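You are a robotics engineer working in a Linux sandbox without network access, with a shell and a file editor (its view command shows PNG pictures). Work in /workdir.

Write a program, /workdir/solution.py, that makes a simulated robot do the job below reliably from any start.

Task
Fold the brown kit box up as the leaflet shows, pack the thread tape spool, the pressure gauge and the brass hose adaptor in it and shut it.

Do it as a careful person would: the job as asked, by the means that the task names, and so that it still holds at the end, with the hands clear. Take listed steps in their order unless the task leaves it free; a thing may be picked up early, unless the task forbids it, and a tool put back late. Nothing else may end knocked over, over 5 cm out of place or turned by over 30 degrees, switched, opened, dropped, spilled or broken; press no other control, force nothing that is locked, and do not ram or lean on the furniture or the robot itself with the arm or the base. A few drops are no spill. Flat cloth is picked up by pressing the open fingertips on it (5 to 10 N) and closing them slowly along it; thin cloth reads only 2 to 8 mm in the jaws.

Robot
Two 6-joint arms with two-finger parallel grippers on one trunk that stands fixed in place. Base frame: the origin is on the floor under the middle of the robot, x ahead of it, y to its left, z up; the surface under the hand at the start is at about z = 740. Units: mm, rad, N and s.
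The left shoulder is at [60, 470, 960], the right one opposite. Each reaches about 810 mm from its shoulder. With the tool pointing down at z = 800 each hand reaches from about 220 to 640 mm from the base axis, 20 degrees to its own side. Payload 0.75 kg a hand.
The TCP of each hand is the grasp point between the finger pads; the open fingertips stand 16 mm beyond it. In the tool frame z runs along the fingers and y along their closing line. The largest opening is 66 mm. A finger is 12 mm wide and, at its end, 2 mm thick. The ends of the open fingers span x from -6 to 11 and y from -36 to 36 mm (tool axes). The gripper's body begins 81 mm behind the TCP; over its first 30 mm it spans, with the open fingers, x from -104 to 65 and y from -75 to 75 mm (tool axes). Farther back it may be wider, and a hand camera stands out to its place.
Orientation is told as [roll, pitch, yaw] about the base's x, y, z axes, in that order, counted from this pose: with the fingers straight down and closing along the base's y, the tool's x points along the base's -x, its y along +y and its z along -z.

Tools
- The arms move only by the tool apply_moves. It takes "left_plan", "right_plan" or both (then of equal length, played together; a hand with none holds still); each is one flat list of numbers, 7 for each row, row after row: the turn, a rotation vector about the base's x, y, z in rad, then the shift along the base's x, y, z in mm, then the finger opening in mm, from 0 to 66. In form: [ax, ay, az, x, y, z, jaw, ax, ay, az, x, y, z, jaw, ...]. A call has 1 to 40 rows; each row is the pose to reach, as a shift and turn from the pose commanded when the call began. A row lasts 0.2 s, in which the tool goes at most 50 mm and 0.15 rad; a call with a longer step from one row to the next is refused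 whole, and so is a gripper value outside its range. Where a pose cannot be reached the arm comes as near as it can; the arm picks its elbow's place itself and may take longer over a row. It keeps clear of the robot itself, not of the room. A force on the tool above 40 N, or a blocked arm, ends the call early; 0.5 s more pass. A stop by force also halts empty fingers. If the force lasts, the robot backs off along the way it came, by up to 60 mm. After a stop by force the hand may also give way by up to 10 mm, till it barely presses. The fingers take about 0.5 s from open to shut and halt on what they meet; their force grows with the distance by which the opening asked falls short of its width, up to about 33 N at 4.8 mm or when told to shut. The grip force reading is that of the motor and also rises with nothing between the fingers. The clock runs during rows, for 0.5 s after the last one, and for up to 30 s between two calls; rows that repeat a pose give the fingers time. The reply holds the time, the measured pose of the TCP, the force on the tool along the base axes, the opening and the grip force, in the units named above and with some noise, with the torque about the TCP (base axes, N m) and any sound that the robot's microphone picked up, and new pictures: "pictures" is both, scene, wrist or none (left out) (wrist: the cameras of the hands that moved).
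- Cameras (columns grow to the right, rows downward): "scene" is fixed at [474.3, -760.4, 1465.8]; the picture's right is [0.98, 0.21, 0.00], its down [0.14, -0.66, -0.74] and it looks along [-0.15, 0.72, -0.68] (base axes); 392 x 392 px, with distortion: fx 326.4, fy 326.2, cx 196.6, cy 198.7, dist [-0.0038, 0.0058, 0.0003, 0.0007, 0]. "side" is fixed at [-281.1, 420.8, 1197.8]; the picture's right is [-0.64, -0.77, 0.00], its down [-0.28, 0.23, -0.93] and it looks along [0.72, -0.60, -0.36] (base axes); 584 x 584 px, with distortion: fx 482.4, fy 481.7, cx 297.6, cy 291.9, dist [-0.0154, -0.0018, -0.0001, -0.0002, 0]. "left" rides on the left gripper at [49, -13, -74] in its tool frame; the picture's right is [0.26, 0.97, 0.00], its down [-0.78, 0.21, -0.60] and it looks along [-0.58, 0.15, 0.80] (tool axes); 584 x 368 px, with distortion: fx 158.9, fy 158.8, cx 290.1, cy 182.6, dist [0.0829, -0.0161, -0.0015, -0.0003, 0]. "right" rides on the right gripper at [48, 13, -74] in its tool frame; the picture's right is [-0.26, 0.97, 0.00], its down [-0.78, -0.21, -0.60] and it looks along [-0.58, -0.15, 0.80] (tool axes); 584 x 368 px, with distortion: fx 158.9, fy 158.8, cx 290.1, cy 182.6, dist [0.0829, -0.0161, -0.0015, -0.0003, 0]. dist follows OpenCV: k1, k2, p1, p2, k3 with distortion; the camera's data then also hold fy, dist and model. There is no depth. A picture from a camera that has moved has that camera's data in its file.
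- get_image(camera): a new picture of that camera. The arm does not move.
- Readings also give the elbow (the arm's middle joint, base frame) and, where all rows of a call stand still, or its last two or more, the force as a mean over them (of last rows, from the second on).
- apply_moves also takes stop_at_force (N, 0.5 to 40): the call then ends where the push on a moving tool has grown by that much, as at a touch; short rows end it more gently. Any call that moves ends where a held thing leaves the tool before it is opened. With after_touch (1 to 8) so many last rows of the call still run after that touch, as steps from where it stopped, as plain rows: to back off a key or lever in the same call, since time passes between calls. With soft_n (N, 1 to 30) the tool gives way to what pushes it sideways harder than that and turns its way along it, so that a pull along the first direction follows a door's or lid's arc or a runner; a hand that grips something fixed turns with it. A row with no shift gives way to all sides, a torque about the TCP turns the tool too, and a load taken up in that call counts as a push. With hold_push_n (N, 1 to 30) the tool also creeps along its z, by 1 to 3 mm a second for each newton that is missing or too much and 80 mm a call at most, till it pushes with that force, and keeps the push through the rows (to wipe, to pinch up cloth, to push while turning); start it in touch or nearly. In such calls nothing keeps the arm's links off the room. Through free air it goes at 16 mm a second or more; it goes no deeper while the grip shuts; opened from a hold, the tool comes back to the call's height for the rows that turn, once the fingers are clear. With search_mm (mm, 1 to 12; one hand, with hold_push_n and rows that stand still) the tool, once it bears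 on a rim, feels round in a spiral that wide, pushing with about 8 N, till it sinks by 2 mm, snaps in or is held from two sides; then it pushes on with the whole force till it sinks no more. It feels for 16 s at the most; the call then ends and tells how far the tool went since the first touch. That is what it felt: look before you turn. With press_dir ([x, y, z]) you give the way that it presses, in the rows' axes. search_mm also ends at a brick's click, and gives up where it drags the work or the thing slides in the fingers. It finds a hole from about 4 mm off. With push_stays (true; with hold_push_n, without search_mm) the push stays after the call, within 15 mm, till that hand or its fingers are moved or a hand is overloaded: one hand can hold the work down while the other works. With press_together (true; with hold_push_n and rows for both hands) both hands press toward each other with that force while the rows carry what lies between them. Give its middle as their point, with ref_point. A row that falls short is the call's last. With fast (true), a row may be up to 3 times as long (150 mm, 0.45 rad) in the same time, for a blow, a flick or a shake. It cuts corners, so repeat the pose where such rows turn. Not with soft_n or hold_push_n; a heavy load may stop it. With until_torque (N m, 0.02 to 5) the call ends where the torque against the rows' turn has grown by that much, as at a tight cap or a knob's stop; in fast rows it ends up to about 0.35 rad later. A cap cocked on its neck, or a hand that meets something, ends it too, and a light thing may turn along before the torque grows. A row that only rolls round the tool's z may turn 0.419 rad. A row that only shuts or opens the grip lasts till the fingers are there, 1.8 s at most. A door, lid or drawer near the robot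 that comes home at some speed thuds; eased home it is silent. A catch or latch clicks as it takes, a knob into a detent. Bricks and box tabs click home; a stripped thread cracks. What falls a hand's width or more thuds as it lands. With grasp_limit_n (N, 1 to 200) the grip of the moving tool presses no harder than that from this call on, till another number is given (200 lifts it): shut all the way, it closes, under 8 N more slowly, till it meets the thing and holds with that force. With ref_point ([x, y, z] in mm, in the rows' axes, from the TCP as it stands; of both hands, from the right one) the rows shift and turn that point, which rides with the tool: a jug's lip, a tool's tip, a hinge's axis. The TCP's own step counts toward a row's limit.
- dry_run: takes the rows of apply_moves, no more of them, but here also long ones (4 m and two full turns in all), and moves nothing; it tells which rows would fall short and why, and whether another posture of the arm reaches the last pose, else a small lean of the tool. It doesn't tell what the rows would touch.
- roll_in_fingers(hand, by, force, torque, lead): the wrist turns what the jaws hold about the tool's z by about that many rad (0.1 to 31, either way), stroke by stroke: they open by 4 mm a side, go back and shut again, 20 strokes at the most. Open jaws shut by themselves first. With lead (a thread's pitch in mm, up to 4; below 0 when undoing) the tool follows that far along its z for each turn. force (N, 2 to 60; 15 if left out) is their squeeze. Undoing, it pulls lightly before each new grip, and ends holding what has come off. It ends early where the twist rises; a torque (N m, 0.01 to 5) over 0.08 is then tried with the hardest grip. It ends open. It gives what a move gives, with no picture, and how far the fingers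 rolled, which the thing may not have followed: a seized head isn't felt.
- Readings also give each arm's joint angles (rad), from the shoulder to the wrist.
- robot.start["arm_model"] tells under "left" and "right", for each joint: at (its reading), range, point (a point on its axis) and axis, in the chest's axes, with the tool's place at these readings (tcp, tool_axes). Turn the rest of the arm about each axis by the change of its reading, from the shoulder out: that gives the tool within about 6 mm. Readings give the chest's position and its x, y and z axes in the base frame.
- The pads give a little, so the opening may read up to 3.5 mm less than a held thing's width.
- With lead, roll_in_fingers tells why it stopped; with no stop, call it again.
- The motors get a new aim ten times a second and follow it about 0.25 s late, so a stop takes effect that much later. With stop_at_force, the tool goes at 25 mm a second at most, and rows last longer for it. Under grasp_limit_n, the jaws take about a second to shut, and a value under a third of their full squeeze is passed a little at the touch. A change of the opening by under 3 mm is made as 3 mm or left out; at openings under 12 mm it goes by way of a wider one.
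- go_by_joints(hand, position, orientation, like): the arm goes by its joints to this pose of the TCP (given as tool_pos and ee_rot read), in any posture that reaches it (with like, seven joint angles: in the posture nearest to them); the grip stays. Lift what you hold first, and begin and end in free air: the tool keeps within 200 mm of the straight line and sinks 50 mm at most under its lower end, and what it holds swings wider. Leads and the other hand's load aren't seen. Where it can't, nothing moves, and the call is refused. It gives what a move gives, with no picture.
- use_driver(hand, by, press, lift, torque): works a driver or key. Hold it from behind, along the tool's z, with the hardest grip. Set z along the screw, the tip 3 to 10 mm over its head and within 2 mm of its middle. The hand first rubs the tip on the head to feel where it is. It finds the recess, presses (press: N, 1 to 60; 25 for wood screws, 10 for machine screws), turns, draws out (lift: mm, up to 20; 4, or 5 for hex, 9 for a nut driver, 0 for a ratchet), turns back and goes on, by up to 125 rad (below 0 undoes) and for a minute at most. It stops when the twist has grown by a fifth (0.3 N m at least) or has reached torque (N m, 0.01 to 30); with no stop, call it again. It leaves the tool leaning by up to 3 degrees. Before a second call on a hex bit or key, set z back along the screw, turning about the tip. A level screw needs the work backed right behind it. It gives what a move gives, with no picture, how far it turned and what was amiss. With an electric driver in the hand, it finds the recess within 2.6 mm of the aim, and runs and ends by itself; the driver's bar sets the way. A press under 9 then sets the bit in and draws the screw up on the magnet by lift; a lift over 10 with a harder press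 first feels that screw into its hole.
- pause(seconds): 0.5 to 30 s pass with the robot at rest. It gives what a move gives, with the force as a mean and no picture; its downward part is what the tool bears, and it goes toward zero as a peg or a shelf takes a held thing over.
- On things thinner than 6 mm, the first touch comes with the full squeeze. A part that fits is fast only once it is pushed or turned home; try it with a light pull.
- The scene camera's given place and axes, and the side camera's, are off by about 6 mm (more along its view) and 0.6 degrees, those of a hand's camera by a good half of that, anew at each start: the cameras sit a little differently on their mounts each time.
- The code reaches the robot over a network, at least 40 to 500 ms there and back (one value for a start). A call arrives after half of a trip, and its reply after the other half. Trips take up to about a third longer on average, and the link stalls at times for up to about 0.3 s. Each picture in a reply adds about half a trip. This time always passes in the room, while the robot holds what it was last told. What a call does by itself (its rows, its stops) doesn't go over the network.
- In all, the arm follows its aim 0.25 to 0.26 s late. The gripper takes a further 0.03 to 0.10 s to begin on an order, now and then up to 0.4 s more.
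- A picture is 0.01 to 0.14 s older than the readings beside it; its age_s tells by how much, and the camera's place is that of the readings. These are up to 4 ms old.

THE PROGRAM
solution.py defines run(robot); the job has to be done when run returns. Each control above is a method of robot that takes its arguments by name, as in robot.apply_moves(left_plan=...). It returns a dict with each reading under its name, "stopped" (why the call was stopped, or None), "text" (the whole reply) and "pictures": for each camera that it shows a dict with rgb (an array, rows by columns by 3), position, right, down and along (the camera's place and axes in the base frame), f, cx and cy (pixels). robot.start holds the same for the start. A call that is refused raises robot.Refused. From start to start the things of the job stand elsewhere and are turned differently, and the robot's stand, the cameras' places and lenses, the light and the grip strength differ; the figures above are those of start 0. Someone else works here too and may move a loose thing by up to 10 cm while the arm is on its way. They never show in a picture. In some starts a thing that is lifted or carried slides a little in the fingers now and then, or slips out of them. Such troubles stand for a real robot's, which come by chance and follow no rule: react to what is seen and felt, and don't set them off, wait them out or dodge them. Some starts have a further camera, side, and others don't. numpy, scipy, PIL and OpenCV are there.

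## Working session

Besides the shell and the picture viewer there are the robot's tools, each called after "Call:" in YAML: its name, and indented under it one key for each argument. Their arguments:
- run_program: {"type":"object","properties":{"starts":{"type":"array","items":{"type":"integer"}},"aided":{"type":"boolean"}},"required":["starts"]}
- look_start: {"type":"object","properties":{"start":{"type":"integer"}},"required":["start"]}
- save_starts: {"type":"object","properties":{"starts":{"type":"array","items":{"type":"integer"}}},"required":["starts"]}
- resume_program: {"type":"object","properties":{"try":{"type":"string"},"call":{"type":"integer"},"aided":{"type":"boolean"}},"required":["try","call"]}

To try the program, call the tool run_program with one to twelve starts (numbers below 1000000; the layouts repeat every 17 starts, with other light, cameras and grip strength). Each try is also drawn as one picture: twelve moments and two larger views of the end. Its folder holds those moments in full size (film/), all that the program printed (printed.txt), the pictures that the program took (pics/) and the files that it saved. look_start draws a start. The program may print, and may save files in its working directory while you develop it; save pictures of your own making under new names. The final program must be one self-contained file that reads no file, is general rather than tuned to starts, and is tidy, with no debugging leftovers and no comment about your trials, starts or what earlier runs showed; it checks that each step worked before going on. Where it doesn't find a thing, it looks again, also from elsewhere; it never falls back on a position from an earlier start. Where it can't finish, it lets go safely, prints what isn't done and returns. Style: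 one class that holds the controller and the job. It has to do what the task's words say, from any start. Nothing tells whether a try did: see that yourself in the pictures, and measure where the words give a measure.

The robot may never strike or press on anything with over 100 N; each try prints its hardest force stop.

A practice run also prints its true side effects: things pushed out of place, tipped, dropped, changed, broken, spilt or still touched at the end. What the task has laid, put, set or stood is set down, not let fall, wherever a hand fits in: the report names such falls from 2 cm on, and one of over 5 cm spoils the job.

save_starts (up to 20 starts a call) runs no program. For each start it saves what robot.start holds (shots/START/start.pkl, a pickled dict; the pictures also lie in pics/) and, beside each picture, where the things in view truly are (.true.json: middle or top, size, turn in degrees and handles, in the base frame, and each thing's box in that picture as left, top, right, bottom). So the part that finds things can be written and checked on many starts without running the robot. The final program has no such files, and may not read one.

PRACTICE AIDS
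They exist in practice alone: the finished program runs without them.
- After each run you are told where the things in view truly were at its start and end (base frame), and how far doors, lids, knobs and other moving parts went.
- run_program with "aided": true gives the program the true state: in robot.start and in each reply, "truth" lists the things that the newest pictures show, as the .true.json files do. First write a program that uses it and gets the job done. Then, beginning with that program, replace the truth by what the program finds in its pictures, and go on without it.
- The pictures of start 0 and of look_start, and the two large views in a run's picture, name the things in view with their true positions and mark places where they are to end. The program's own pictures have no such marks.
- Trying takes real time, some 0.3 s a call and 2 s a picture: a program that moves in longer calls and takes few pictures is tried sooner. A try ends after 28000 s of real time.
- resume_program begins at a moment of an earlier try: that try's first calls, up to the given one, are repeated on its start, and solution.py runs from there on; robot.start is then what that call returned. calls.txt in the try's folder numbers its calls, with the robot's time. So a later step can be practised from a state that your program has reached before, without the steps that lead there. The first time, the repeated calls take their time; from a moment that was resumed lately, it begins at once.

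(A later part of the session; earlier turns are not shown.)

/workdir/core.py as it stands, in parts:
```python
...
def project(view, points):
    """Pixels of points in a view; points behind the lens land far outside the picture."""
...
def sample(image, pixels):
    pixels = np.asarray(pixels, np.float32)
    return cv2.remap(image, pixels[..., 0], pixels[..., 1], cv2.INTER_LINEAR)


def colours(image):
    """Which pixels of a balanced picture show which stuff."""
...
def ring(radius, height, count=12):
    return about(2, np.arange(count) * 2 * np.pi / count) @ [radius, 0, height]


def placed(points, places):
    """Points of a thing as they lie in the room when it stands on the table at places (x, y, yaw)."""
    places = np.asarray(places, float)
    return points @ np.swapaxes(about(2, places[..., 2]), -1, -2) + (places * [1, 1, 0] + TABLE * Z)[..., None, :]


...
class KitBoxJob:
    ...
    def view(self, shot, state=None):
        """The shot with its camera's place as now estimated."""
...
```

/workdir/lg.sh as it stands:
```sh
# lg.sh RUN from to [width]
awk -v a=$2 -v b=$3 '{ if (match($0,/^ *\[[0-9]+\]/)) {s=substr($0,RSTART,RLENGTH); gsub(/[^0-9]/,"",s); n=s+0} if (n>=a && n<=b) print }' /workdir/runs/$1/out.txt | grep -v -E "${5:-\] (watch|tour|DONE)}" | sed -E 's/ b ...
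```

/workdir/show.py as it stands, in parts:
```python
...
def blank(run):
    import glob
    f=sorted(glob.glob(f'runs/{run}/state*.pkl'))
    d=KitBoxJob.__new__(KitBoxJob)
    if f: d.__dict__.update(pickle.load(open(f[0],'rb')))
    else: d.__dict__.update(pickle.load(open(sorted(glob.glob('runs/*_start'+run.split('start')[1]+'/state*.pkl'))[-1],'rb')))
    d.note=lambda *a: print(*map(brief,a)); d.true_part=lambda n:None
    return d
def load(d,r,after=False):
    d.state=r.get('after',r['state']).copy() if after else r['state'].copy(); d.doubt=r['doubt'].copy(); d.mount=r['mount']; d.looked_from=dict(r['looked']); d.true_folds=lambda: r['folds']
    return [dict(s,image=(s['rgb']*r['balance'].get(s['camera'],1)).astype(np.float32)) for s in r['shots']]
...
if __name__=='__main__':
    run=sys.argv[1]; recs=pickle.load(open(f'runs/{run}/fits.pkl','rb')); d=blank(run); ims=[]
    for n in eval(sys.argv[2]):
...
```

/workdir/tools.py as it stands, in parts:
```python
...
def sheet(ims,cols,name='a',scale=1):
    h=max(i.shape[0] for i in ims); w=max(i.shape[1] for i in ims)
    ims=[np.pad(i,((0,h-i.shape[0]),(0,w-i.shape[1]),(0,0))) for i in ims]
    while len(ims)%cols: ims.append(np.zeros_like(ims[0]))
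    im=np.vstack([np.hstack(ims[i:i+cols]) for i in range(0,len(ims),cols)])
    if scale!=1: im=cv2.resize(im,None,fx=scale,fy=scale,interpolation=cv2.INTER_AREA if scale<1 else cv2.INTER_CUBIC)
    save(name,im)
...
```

View /workdir/v/a.png

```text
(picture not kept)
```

```bash
cd /workdir && sh lg.sh 058_start2 134 231 200 '\] (watch|tour|DONE|search|part|team|place|shift|at edge)' | sed -E 's/ F \([^)]*\)//; s/\) \([-0-9. ]*\) \{/) {/; s/(jaw [0-9.]+) \([-0-9. ]*\)/\1/'
```

```text
[143] lifted r tip (-9.5 -116.5 77) miss (-4.7 8.1 2.5) jaw 30 {inner:[-1.6 -0]}
[144] measure front 0 0.9 0.9 0.1
[144] rest r tip (-6.2 -190.9 49.7) miss (-0.5 1.3 2.4) jaw 30 {}
[149] lifted r tip (-6.4 -120.5 75.2) miss (-1.7 4.1 0.8) jaw 30.8 {front:[33.8 -3] top:[17.1 -0] inner:[10.2 -0]}
[150] measure front 9 9.5 9.5 10.1
[150] rest r tip (-5 -189.9 47.9) miss (0.1 1.7 0.5) jaw 30.4 {front:[10.1 9.6] top:[4.9 -0] inner:[-0.2 -0]}
[153] front up r tip (-1.4 -87.3 67.5) miss (-1.4 0.6 -0.1) jaw 55.6 {front:[84 88] top:[12.6 -0] inner:[6 -0] front ear+:[88.9 84.4] front ear-:[89 86.8]}
[155] rolled r tip (-2.6 -49 29.3) miss (-2.6 -1.1 -2.1) jaw 43.6 {front:[88.8 50] top:[97.5 48] inner:[17.5 20] side+:[90.1 89.9] side-:[90.1 89.2]}
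[159] alone r tip (-2.5 -48.4 29.1) miss (-2.5 -0.5 -2.4) jaw 43.6 {}
[161] straight r tip (-1.4 -51.3 23.2) miss (-1.4 -0.2 0.4) jaw 31.6 {inner:[39.2 20]}
[164] pinched r tip (-1.1 -62.2 22) miss (-1.1 1.8 1) jaw 18.6 {inner:[64.1 48]}
[166] eased r tip (-1.3 -62.7 22.6) miss (-0.2 -0.5 0.6) jaw 18.4 {}
[168] eased r tip (-1.2 -63.7 21.7) miss (0.1 -1 -0.9) jaw 18.6 {}
[170] pushed r tip (-1.8 -62.8 19.3) miss (-0.5 0.8 0.6) jaw 19.6 {}
[172] pushed r tip (-2.2 -61.6 12.9) miss (-0.5 1.2 -3.4) jaw 22 {}
[174] pushed r tip (-4.9 -65 0.1) miss (-2.7 -3.3 -9.8) jaw 26 {top:[94.7 48]}
[177] measure front 50 59.4 59.4 51.3
[177] inspected front r tip (16.1 -55.9 216.8) miss (-0.4 1.8 0.6) jaw 0 {front:[51.3 51.1] top:[57.2 52.3] inner:[40 54.7]}
[177] AGAIN lock the front wall
[185] front up r tip (-4.5 -40.9 58.5) miss (0.3 1.1 1.9) jaw 66 {front:[90.5 90]}
[187] rolled r tip (-3 -50.2 26.4) miss (-3 -2.3 -5) jaw 42.8 {front:[83.2 50] top:[73.8 48] inner:[52.6 20]}
[191] alone r tip (-3.1 -49.9 26.4) miss (-3.1 -2.1 -5.1) jaw 42.8 {}
[193] straight r tip (-1 -53.1 20.2) miss (-1 -2 -2.6) jaw 35.2 {front:[86.8 50] top:[79.3 48] inner:[63.2 20]}
[196] pinched r tip (-0.3 -64.2 22) miss (-0.3 -0.2 1) jaw 15.4 {front:[88.9 50] inner:[89.3 48]}
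[198] eased r tip (-1.4 -67.7 18.3) miss (-1.1 -3.5 -3.7) jaw 15.4 {}
[200] eased r tip (-1.5 -68 18.4) miss (-0.1 -0.3 0.1) jaw 14.8 {top:[77.1 48] inner:[92.5 48]}
[202] pushed r tip (-2.3 -67.5 12.4) miss (-0.8 0.6 -3) jaw 16 {}
[204] pushed r tip (-4.2 -68.7 1) miss (-1.9 -1.2 -8.4) jaw 17.4 {}
[206] pushed r tip (-4.2 -68.8 0.6) miss (0 -0.1 2.6) jaw 17.4 {inner:[94.8 48]}
[209] measure front 50 54 54 51.7
[209] inspected front r tip (14.6 -54.3 217.6) miss (1.1 0.1 1.3) jaw 0 {front:[51.7 49.1] top:[57.1 54.8] inner:[56.9 60.2]}
[209] AGAIN lock the front wall
[215] front up r tip (-4.8 -41.9 57.2) miss (-0.2 0.2 0.6) jaw 66 {front:[90.5 90]}
[217] rolled r tip (-2.9 -51 25.2) miss (-2.9 -3.2 -6.3) jaw 42.8 {front:[82.6 50] top:[64.9 48] inner:[64.2 20]}
[221] alone r tip (-3 -50.3 25.3) miss (-3 -2.4 -6.2) jaw 42.8 {}
[223] straight r tip (-1.6 -54.1 19.1) miss (-1.6 -3 -3.7) jaw 32.4 {front:[86.4 50] inner:[81.1 20]}
[226] pinched r tip (-1.1 -64.2 20.4) miss (-1.1 -0.2 -0.6) jaw 8.4 {front:[90 50] top:[70.8 48] inner:[109.3 48]}
   [227] ! heard: click, click
[228] pushed r tip (-3.6 -69 6) miss (-2.6 -4.8 -11.4) jaw 8.8 {top:[82 48] inner:[98.4 48]}
[231] measure front 90 65.5 63.8 89.5
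[231] inspected front r tip (14.6 -52.4 219) miss (-0.5 0.8 0.1) jaw 0 {}
== state 231 lock the front wall t 586.4 cpu 35
```

```bash
cd /workdir && cat > t11.py <<'EOF'
import re,sys,glob
for f in sorted(glob.glob(f'runs/{sys.argv[1]}_start*/out.txt')):
    st={}; out=''; on=False
    for l in open(f):
        for k,v in re.findall(r'[{ ](front|top|inner):\[([-\d.]+)',l): st[k]=float(v)
        if 'front up' in l: on=True; out+='\n   '
        if 'lock the front' in l and l.startswith('=='): break
        m=re.match(r'\[\d+\] (rolled|straight|pinched|eased|pushed|inspected front) . tip \((\S+) (\S+) (\S+)\).*jaw ([\d.]+)',l)
        if m and on: out+=f" {m[1][:4]} z{float(m[4]):.0f} j{float(m[5]):.0f} {st.get('top',0):.0f}/{st.get('inner',0):.0f};"
        if 'click' in l: out+=' CLICK'
    print(f.split('/')[1],out)
EOF
python3 t11.py 058
```

```text
058_start0 
    roll z28 j43 97/18; stra z22 j33 97/37; pinc z23 j18 97/64; ease z23 j18 97/64; ease z21 j18 97/64; push z21 j18 97/64; push z19 j20 97/64; push z8 j24 97/64; insp z211 j0 58/46;
    roll z26 j43 68/59; stra z20 j34 71/72; pinc z22 j12 71/102; ease z18 j8 71/108; push z18 j9 79/102; CLICK push z14 j9 81/99; insp z218 j0 81/99;
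058_start13 
    roll z25 j42 90/32; stra z20 j33 98/43; pinc z22 j17 85/80; ease z19 j17 85/80; ease z19 j16 80/87; push z19 j16 80/87; push z10 j18 80/87; push z0 j20 80/87; insp z199 j0 56/53;
    roll z25 j43 63/66; stra z20 j34 66/77; pinc z20 j8 71/109; CLICK push z12 j9 80/100; insp z218 j0 80/100;
058_start16 
    roll z30 j42 97/17; stra z22 j33 97/40; pinc z21 j19 95/66; ease z19 j19 95/66; ease z19 j19 95/66; push z19 j19 95/66; push z18 j20 95/66; push z8 j24 95/66; insp z220 j0 58/43;
    roll z24 j43 71/57; stra z21 j34 74/69; pinc z23 j11 71/104; push z19 j11 71/104; push z11 j12 71/104; push z-0 j12 71/106; insp z221 j0 56/63;
    roll z25 j44 54/74; stra z19 j34 63/82; pinc z19 j8 71/109; CLICK push z16 j9 80/100; insp z224 j0 80/100;
058_start2 
    roll z29 j44 98/18; stra z23 j32 98/39; pinc z22 j19 98/64; ease z23 j18 98/64; ease z22 j19 98/64; push z19 j20 98/64; push z13 j22 98/64; push z0 j26 95/64; insp z217 j0 57/40;
    roll z26 j43 74/53; stra z20 j35 79/63; pinc z22 j15 79/89; ease z18 j15 79/89; ease z18 j15 77/92; push z12 j16 77/92; push z1 j17 77/92; push z1 j17 77/95; insp z218 j0 57/57;
    roll z25 j43 65/64; stra z19 j32 65/81; pinc z20 j8 71/109; CLICK push z6 j9 82/98; insp z219 j0 82/98;
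058_start6 
    roll z28 j43 98/16; stra z24 j32 98/35; pinc z25 j18 98/64; ease z26 j18 98/64; ease z23 j18 95/64; push z23 j18 95/64; push z23 j18 95/64; push z22 j18 95/64; insp z217 j0 58/38;
    roll z24 j43 78/49; stra z20 j32 81/62; pinc z24 j12 73/99; ease z24 j11 73/104; push z18 j10 70/108; push z14 j10 70/108; push z-1 j10 70/108; insp z214 j0 76/103;
    CLICK roll z23 j42 78/100; stra z19 j35 78/100; pinc z20 j8 81/100; insp z215 j0 81/98;
058_start9 
    roll z29 j44 98/16; stra z23 j33 98/38; pinc z23 j19 98/64; ease z24 j19 98/64; ease z21 j19 98/64; push z21 j19 98/64; push z21 j19 98/64; push z19 j20 98/64; insp z215 j0 58/37;
    roll z27 j43 76/49; stra z22 j34 83/59; pinc z22 j16 83/82; ease z20 j16 83/82; ease z20 j16 83/82; push z19 j16 83/82; push z13 j18 83/82; push z-1 j21 83/82; insp z220 j0 58/51;
    roll z25 j43 67/60; stra z20 j34 66/76; pinc z18 j8 71/109; CLICK push z10 j9 81/99; insp z220 j0 81/99;
```

```bash
cd /workdir && sh lg.sh 058_start16 346 458 170 '\] (watch|tour|DONE|search|team|place|shift|at edge)' | sed -E 's/ F \([^)]*\)//; s/(jaw [0-9.]+) \([-0-9. ]*\)/\1/; s/ \{.*//' | tr '\n' ';' | cut -c1-4500; echo; echo; sh lg.sh 058_start6 390 456 170 '\] (watch|tour|DONE|search|team|place|shift|at edge)' | sed -E 's/ F \([^)]*\)//; s/(jaw [0-9.]+) \([-0-9. ]*\)/\1/; s/ \{.*//' | tr '\n' ';' | cut -c1-3500
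```

```text
[348] part adaptor (379.6 -391.6 0) 0.6 (378 -393 1.3);[349] part adaptor (379.3 -388.7 0) 0.6 (378 -393 1.3);[351] gripped r tip (38.5 -227.9 1.5) miss (-0.8 0.5 -1.1) jaw 0;While trying to pack the adaptor: the adaptor is not in the jaws.;[358] part adaptor (379.8 -411.3 0) 0.9 (381 -412 -4.6);[359] part spool (421.1 -295.6 0) 0.9 (422 -295 1.1);[360] part gauge (523.1 -377.6 2.7) 1 (517 -374 -3.5);[365] part adaptor (380.2 -416.2 0) 0.9 (381 -412 -4.6);[366] part adaptor (380 -417.1 0) 0.8 (381 -412 -4.6);[368] gripped r tip (125 -365.2 0.7) miss (-0.1 0.3 -1.9) jaw 35.8;[368] aside adaptor right 17.4 (380 -417.1 0) (320 -20 744);[372] put r tip (-13.5 10.5 5.6) miss (-0.2 -1 3) jaw 35.8;[374] part adaptor (316.2 -16.7 0) 0.9 (315 -19 -3.8);[377] part adaptor (318.2 -18.9 0) 0.9 (315 -19 -3.8);[378] part adaptor (318.2 -18 0) 0.9 (315 -19 -3.8);[380] gripped l tip (-15.3 15.2 3.8) miss (-0.8 2.1 -1.6) jaw 35.8;[384] put l tip (7.1 31 4) miss (-0.9 1 -1.4) jaw 35.8;[386] part adaptor (341.5 -8.3 0) 0.9 (339 -8 -3.9);== state 386 pack the adaptor t 969.8 cpu 72;[387] part spool (420.7 -296.7 0) 0.9 (422 -295 1.1);[388] part spool (420.4 -296 0) 0.9 (422 -295 1.1);[390] gripped r tip (142.5 -240 3.2) miss (-0.8 -1.2 -1.1) jaw 51.5;[390] aside spool right 19.5 (420.4 -296 0) (481.1 -60.5 745.7);[395] put r tip (154 5.6 3.8) miss (0.5 0.8 -0.6) jaw 51.5;[397] part spool (479.5 -61.2 0) 0.9 (481 -58 1.4);[399] part spool (482.6 -57.4 0) 0.9 (481 -58 1.4);[400] part spool (483.3 -56.5 0) 0.9 (481 -58 1.4);[402] gripped l tip (157.4 7 6.7) miss (2.2 -0.7 0.9) jaw 51.5;[402] aside spool left 10.3 (483.3 -56.5 0) (540.6 238.6 747.2);[406] put l tip (155.3 309.2 8.5) miss (4.4 -0.6 2.6) jaw 51.5;[408] part spool (545.5 235.5 0) 0.9 (543 238 -4.4);[410] part spool (544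 234.2 0) 0.9 (543 238 -4.4);[411] part spool (545.3 234.9 0) 1 (543 238 -4.4);[413] gripped l tip (155.2 306.2 2.2) miss (-0.9 -0.7 -0.4) jaw 51.2;[417] put l tip (-38.8 -2 2.7) miss (-0.8 1 -2.7) jaw 51.2;[419] part spool (290.5 -27.3 0) 0.9 (287 -26 -2.5);== state 419 pack the spool t 1049.9 cpu 75;[427] part gauge (521.8 -380.2 2.7) 0.9 (517 -374 -3.5);[428] part gauge (520.9 -380 2.7) 0.8 (517 -374 -3.5);[430] gripped r tip (262.6 -362.5 1.7) miss (0.1 -0.4 -0.9) jaw 41.3;[430] aside gauge right 17.2 (520.9 -380 2.7) (320 -140 744);[434] put r tip (19.6 -165.9 3.3) miss (0.4 -0.6 0.7) jaw 41.3;[436] part gauge (321.6 -138.7 -2.8) 0.9 (314 -142 -2.8);[438] part gauge (320.9 -139.3 -2.8) 0.8 (314 -142 -2.8);[439] part gauge (318.4 -141.6 -2.9) 0.9 (314 -142 -2.8);[441] gripped l tip (21.3 -167.9 5.7) miss (1.1 -0.2 0.6) jaw 41;[441] aside gauge left 7.2 (318.4 -141.6 -2.9) (562.1 280.9 746.5);[445] put l tip (176.9 295 8.3) miss (1.3 0.7 3.2) jaw 41;[447] part gauge (565 282 -2.1) 0.9 (558 278 -2.1);[449] part gauge (563.9 281.5 -2) 0.9 (558 278 -2.1);[450] part gauge (565.3 281.3 -2.1) 0.9 (558 278 -2.1);[452] gripped l tip (178.1 296.3 2.3) miss (-0.6 0.8 -0.3) jaw 41.3;[456] put l tip (40.6 -10.8 3.1) miss (-1.4 -0.8 -2.3) jaw 41.3;[458] part gauge (369.9 7.4 2.6) 0.9 (359 11 -3.4);== state 458 pack the gauge t 1145 cpu 79;


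[390] part gauge (647.4 148.5 -2.4) 0.9 (640 147 -2.4);[395] part gauge (649.6 148.3 -2.4) 0.9 (640 147 -2.4);[396] part gauge (649.6 149.4 -2.4) 0.9 (640 147 -2.4);[398] gripped l tip (142.3 274.3 7.5) miss (2.6 -1 2.4) jaw 41.3;[398] aside gauge left 21.9 (649.6 149.4 -2.4) (382 -1.1 746.5);[403] put l tip (22.2 -10.2 28.8) miss (12.9 -5.3 23.7) jaw 41.6;[405] part gauge (380.9 -13.1 1.4) 0.7 (374 -5 -2.8);[408] part gauge (382.7 -8.6 2.7) 0.8 (374 -5 -2.8);[409] part gauge (379.8 -11.3 0.9) 0.6 (374 -5 -2.8);[410] part gauge (382.5 -10.2 2.8) 0.8 (374 -5 -2.8);[411] part gauge (380 -10.9 0.9) 0.6 (374 -5 -2.8);[412] part gauge (383.1 -8.9 2.8) 0.8 (374 -5 -2.8);While trying to pack the gauge: the gauge does not stay in view.;[419] part gauge (377.8 -9.8 1) 0.7 (374 -5 -2.8);[420] part gauge (382.9 -8.2 2.4) 0.7 (374 -5 -2.8);[421] part gauge (380.4 -12 2.9) 0.8 (374 -5 -2.8);[422] part gauge (382.9 -8 2.4) 0.8 (374 -5 -2.8);[423] part gauge (380.7 -11.3 2.8) 0.8 (374 -5 -2.8);[424] part gauge (383.8 -8.2 2.3) 0.7 (374 -5 -2.8);While trying to pack the gauge: the gauge does not stay in view.;[432] part gauge (378.4 -10.4 1) 0.7 (374 -5 -2.8);[433] part gauge (381.8 -11.3 2.8) 0.7 (374 -5 -2.8);[434] part gauge (382.9 -8.4 2.3) 0.7 (374 -5 -2.8);[435] part gauge (381.1 -11.8 2.9) 0.8 (374 -5 -2.8);[436] part gauge (381.6 -11.1 2.7) 0.7 (374 -5 -2.8);[437] part gauge (382.7 -12.2 2.9) 0.6 (374 -5 -2.8);[439] gripped r tip (14 -11.8 8.8) miss (-0.7 2.5 3.4) jaw 44.8;[439] aside gauge right 2.7 (382.7 -12.2 2.9) (600 -320 746.8);[443] put r tip (371.8 -136.7 6) miss (0.9 0.5 0.6) jaw 44.8;[445] part gauge (600.4 -322.7 1.8) 0.9 (598 -313 -4.5);[447] part gauge (601.8 -323.3 1.8) 0.9 (598 -313 -4.5);[448] part gauge (600.9 -322.7 1.8) 0.9 (598 -313 -4.5);[450] gripped r tip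 (374 -138.7 2.2) miss (0.7 -0 -0.4) jaw 41.3;[454] put r tip (40.4 -8.8 4.9) miss (-1.6 1.2 -0.5) jaw 41.3;[456] part gauge (409.1 -25.7 2.3) 0.9 (398 -17 -3.8);== state 456 pack the gauge t 1161.6 cpu 111;
```

```bash
cd /workdir && sh lg.sh 058_start16 17 32 170 '\] (watch|tour|DONE|search|team|place|shift|at edge)' | sed -E 's/ F \([^)]*\)//; s/(jaw [0-9.]+) \([-0-9. ]*\)/\1/; s/ \{.*//' | tr '\n' ';' | cut -c1-1500; echo; sh lg.sh 058_start16 345 347 170; cat > show2.py <<'EOF'
from show import *
run=sys.argv[1]; recs=pickle.load(open(f'runs/{run}/fits.pkl','rb')); d=blank(run); ims=[]
for n in eval(sys.argv[2]):
    r=[r for r in recs if r['n']==n][-1]; im=np.ascontiguousarray(r['shots'][0]['rgb'])
    if len(sys.argv)>4: x0,y0,x1,y1=eval(sys.argv[4]); im=im[y0:y1,x0:x1]
    im=cv2.resize(im,None,fx=float(sys.argv[3]),fy=float(sys.argv[3]),interpolation=cv2.INTER_CUBIC); cv2.putText(im,str(n),(5,18),0,.6,(255,255,0),2); ims.append(im)
tools.sheet(ims,len(ims))
EOF
python3 show2.py 058_start16 "[348,349,365]" 1.6 "(170,60,420,300)"
```

```text
[17] part gauge (344 -232.2 -3) 0.9 (330 -232 -3);== state 17 find the things t 49.4 cpu 6;[18] part adaptor (225.8 -217.8 0) 0.4 (226 -224 -4.3);[19] part adaptor (232 -225.3 0) 0.6 (226 -224 -4.3);[20] part adaptor (227.3 -218.7 0) 0.5 (226 -224 -4.3);[21] part adaptor (232.4 -226.2 0) 0.6 (226 -224 -4.3);[22] part adaptor (227.8 -218.7 0) 0.6 (226 -224 -4.3);[23] part adaptor (228.2 -218.7 0) 0.8 (226 -224 -4.3);[25] gripped r tip (-179.3 -326.8 4.6) miss (2 1.2 -0.5) jaw 35.8;[25] aside adaptor right 2.5 (228.2 -218.7 0) (378.1 -398.2 746.5);[29] put r tip (-47.1 -521.1 3.2) miss (0.3 0.7 -1.9) jaw 35.8;[31] part adaptor (380.6 -396 0) 0.4 (378 -393 1.3);[32] part adaptor (386.4 -395.6 0) 0.9 (378 -393 1.3);== state 32 get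 at the adaptor t 76 cpu 7;== state 32 get at the spool t 76 cpu 7;== state 32 get at the gauge t 76 cpu 7;

[345] measure wing+ 95 23.4 23.1 94.4
[345] inspected wing+ l tip (-66.2 151.5 191.6) miss (0.2 0.8 0.6) F (-6.5 8.4 -1) jaw 0 (2.2 -1.7 0.1) {}
== state 345 keep the wing+ up t 872.1 cpu 67
[345] team inf None [None None]
[345] place (389.2 -156.7 -0.2) [1.8 [(358.2 29.3 0.1)]] 2
[345] team 0.2 right [0 None]
[345] packers {left:13.8 right:0.6}
[345] team 0.2 right [0 None]
[345] team 0.4 right [0 None]
```

View /workdir/v/a.png

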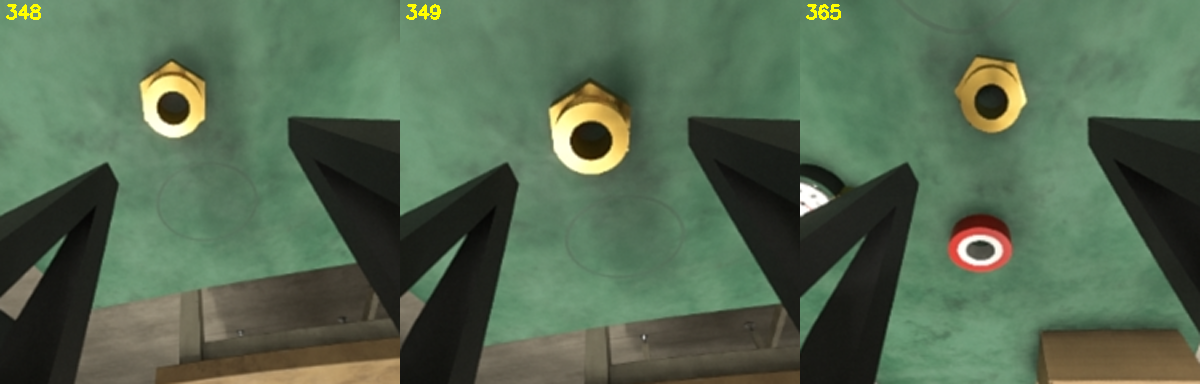

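```bash
cd /workdir && cat > t12.py <<'EOF'
from show import *
run='058_start16'; recs=pickle.load(open(f'runs/{run}/fits.pkl','rb')); d=blank(run)
for n in (18,20,31,348,349,365):
    r=[r for r in recs if r['n']==n and r['kind']=='part'][-1]; sh=load(d,r); d.edges=r['edges']; v=d.view(sh[0])
    t=r['true']['brass hose adaptor']['centre']; p=np.array([t[0]-1,t[1]-5,0]) if n>30 else np.array([228,-219,0])
    px=project(v,placed(ring(14,22,8),p))
    print(n,r['balance'][sh[0]['camera']].round(2)*100, sample(sh[0]['rgb'],px[None])[0].tolist(), colours(sample(sh[0]['image'],px[None])[0])['brass'].astype(int))
EOF
python3 t12.py
```

```text
18 [92. 95. 99.] [[254, 254, 189], [237, 238, 200], [227, 221, 160], [255, 255, 207], [255, 255, 198], [255, 253, 201], [255, 255, 190], [255, 255, 182]] [1 0 1 0 0 0 1 1]
20 [ 96.  98. 102.] [[252, 251, 193], [238, 239, 188], [217, 215, 158], [250, 251, 206], [251, 252, 190], [251, 248, 196], [252, 252, 184], [252, 249, 172]] [0 0 1 0 0 0 1 1]
31 [ 97. 101. 105.] [[244, 242, 207], [242, 243, 228], [244, 244, 229], [242, 243, 218], [242, 242, 190], [199, 202, 156], [216, 217, 159], [239, 236, 178]] [0 0 0 0 0 0 0 1]
348 [88. 92. 95.] [[250, 212, 107], [248, 212, 109], [255, 252, 166], [254, 254, 190], [201, 204, 172], [116, 133, 104], [110, 119, 90], [204, 199, 135]] [1 1 1 0 0 0 0 1]
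349 [89. 94. 97.] [[238, 194, 92], [230, 191, 101], [236, 217, 133], [255, 255, 219], [129, 144, 108], [97, 122, 96], [83, 102, 81], [83, 92, 65]] [1 1 1 0 0 0 0 0]
365 [91. 95. 99.] [[154, 124, 58], [166, 133, 61], [213, 175, 89], [250, 216, 112], [248, 214, 110], [98, 73, 13], [141, 112, 44], [146, 117, 48]] [1 1 1 1 1 1 1 1]
```

```bash
cd /workdir && sh lg.sh 058_start0 417 502 170 '\] (tour|DONE|team|place|at edge|lid)' | sed -E 's/ F \([^)]*\)//; s/stopped in row ([0-9]+).*/STOP \1/' | cut -c1-150 | tr '\n' ';' | cut -c1-4500
```

```text
   [417] stopped STOP 4;While trying to shut the lid: a move ended early (STOP 4;[425] watch 210.7 124.5 (0.1 -0 0);[427] search 1.9 1.9 (-1.6 0 0);[428] watch 284.7 12.5 (-0 -0 0);[429] watch 269.2 3.1 (-0.1 -0 -0);[430] watch 125.3 17.8 (0.2 0.6 -0);   [433] stopped STOP 17;While trying to shut the lid: a move ended early (STOP 17;[441] watch 0 181 (0 0 0);[443] search -0 0.3 (-124.4 -84 0);[444] watch 2.6 227.3 (0 0 0);[446] search 0 0.4 (73.1 99.6 0.1);While trying to shut the lid: the box has moved.;   [449] ! heard: thud;[452] watch 0 290.5 (0 0 0);[454] search -0 0.1 (-141.6 110.4 -0);[455] watch 0 180.5 (0 0 0);[457] search -0 0.1 (-46.7 144.7 0.8);[458] watch 0 320.5 (0 0 0);[460] search -0 0.1 (91.8 133.8 0.3);[460] shift right (472.1 -244.9 2.4) (379.1 -151.9 3);[461] watch 0 241.5 (0 0 0);[463] search -0 0.3 (85.6 0 -0.4);[466] watch 0 242.5 (0 0 0);[468] search -0 0.3 (99.6 79.3 -0.4);[470] watch 0 209 (0 0 0);[472] search -0.1 0.2 (135.3 113.6 0.5);[475] watch 0 190 (0 0 0);[477] search -0 0.2 (-107.3 -6.2 0.5);[479] up r tip (2.3 44.4 104.2) miss (2.3 -5.1 -1.7) jaw 0 (94.1 179.1 -60.6) {back:[3 88] flap:[3.3 58]};[481] cradle r tip (2.2 51.5 50.3) miss (2.2 0.2 -6.6) jaw 56.6 (94.1 179.1 -60.6) {};[486] in l tip (16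 -22.5 81.5) miss (16 30.8 27.7) jaw 0 (94.1 179.1 -60.6) {};[488] out l tip (6.9 -67.5 111.2) miss (-9.1 5 17.7) jaw 0 (94.1 179.1 -60.6) {};[490] 84 r tip (4.9 47.9 28.4) miss (4.9 3 -10.4) jaw 56.6 (94.1 179.1 -60.6) {};[493] home l tip (-7.4 -41 61.9) miss (-7.4 1 8.9) jaw 0 (94.1 179.1 -60.6) {};[496] watch 0 157 (0 0 0);[498] search 0 0.2 (-112 -29.6 0.1);[499] watch 0 320.5 (0 0 0);[501] search -0.1 0.1 (-126 122.9 0.4);[501] AGAIN shut the lid;[502] watch 0 192 (0 0 0);
```

View /workdir/runs/058_start0/film.png

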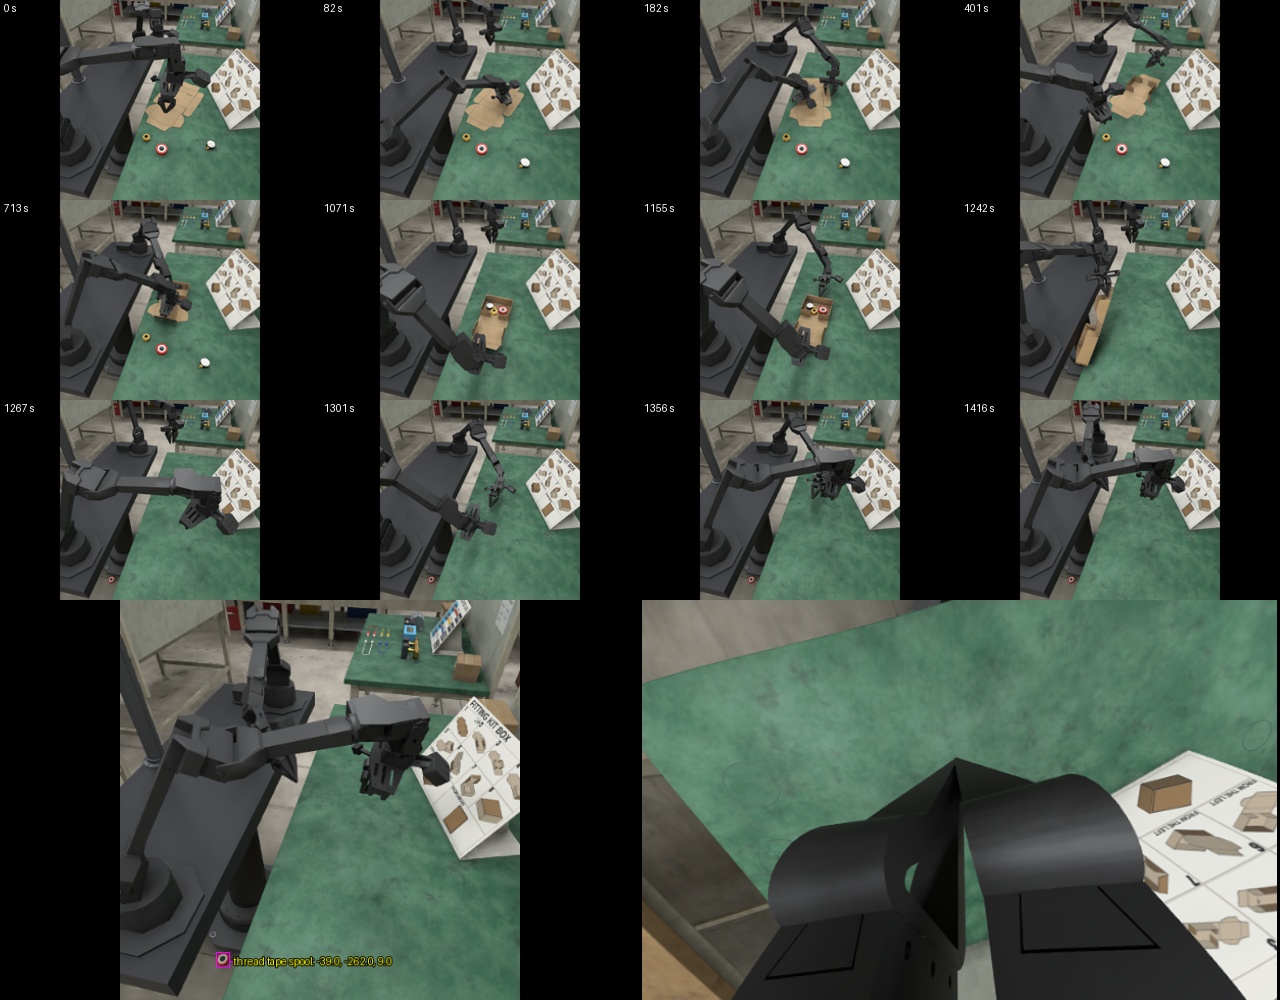

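```bash
cd /workdir && cat > t13.py <<'EOF'
import pickle,sys,glob
for f in sorted(glob.glob(f'runs/{sys.argv[1]}_start*/fits.pkl')):
    last={}
    for r in pickle.load(open(f,'rb')):
        for k,t in r['true'].items():
            if k in('leaflet',) and k in r['fresh']:
                v=(*t['centre'][:2],t['yaw'])
                if k in last and last[k][0]!=v: print(f.split('/')[1],k,last[k],'->',v,r['n'])
                last[k]=(v,r['n'])
EOF
python3 t13.py 058; sh lg.sh 058_start13 38 100 150 '\] (watch|tour|DONE|search|at edge|angle|part)' | sed -E 's/ F \([^)]*\)//; s/(jaw [0-9.]+) \([-0-9. ]*\)/\1/' | head -40
```

```text
058_start13 leaflet ((652.0, 449.0, -47.0), 29) -> (653.0, 455.0, -49.0) 89
[43] dragged l tip (-11.5 15 0.9) miss (3.1 3.1 -1) jaw 0 {}
[46] dragged l tip (-16.8 8 1) miss (3.1 2.2 -0.5) jaw 0 {}
[49] dragged l tip (-18 6.7 0.9) miss (2.7 2.3 -0.5) jaw 0 {}
[51] team 3.9 right [1 1883]
[60] lifted r tip (-112.9 28 20.3) miss (-10.6 -1.2 -15.7) jaw 32 {side-:[22.9 -0]}
[61] measure side- 4 45.4 45.4 6
[61] rest r tip (-150 25.5 47.1) miss (2.9 -3 -1.5) jaw 29.8 {side-:[6 7.1]}
[66] lifted r tip (-109 28.5 28.2) miss (-6.8 -0.7 -7.7) jaw 32 {side-:[32.7 7.1]}
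[67] measure side- 12 41 41 12.3
[67] rest r tip (-152.1 27.3 47.1) miss (1.1 -1 -0.8) jaw 30.4 {side-:[12.3 12.9]}
[70] pressed r tip (-36.9 -16.1 30.8) miss (-1.1 -0.3 3.4) jaw 30.4 {side-:[150.1 93] front ear-:[-39.1 0] back ear-
[73] dwelt r tip (-35.8 -16.7 25.8) miss (0 -1 -1.6) jaw 29.6 {side-:[156.2 93] front ear-:[-62.5 0] back ear-:[-63.4 -0
[78] measure side- 90 26.2 26.2 92.9
[78] inspected side- l tip (-14 13 212.6) miss (1 -0.6 1.1) jaw 0 {side-:[92.9 91.4] front ear-:[-34.5 -34.6] back e
== state 78 fold the side- t 212.9 cpu 12
[78] team inf None [None None]
[78] place (387.8 161.2 0.6) [3.5 [(449.8 68.2 1.4)]] 26
[82] gripped l tip (-184.5 -77 3.3) miss (-0.7 -0.7 0.7) jaw 40.8 {}
[82] aside adaptor left 2.1 (278.9 -5.3 0) (360 640 744)
[87] put l tip (242.2 413.5 1.6) miss (-4.5 2.2 -1) jaw 40.8 {}
[89] shift left (387.8 161.2 0.6) (449.8 68.2 1.4)
[93] team 1.1 left [26 872]
```

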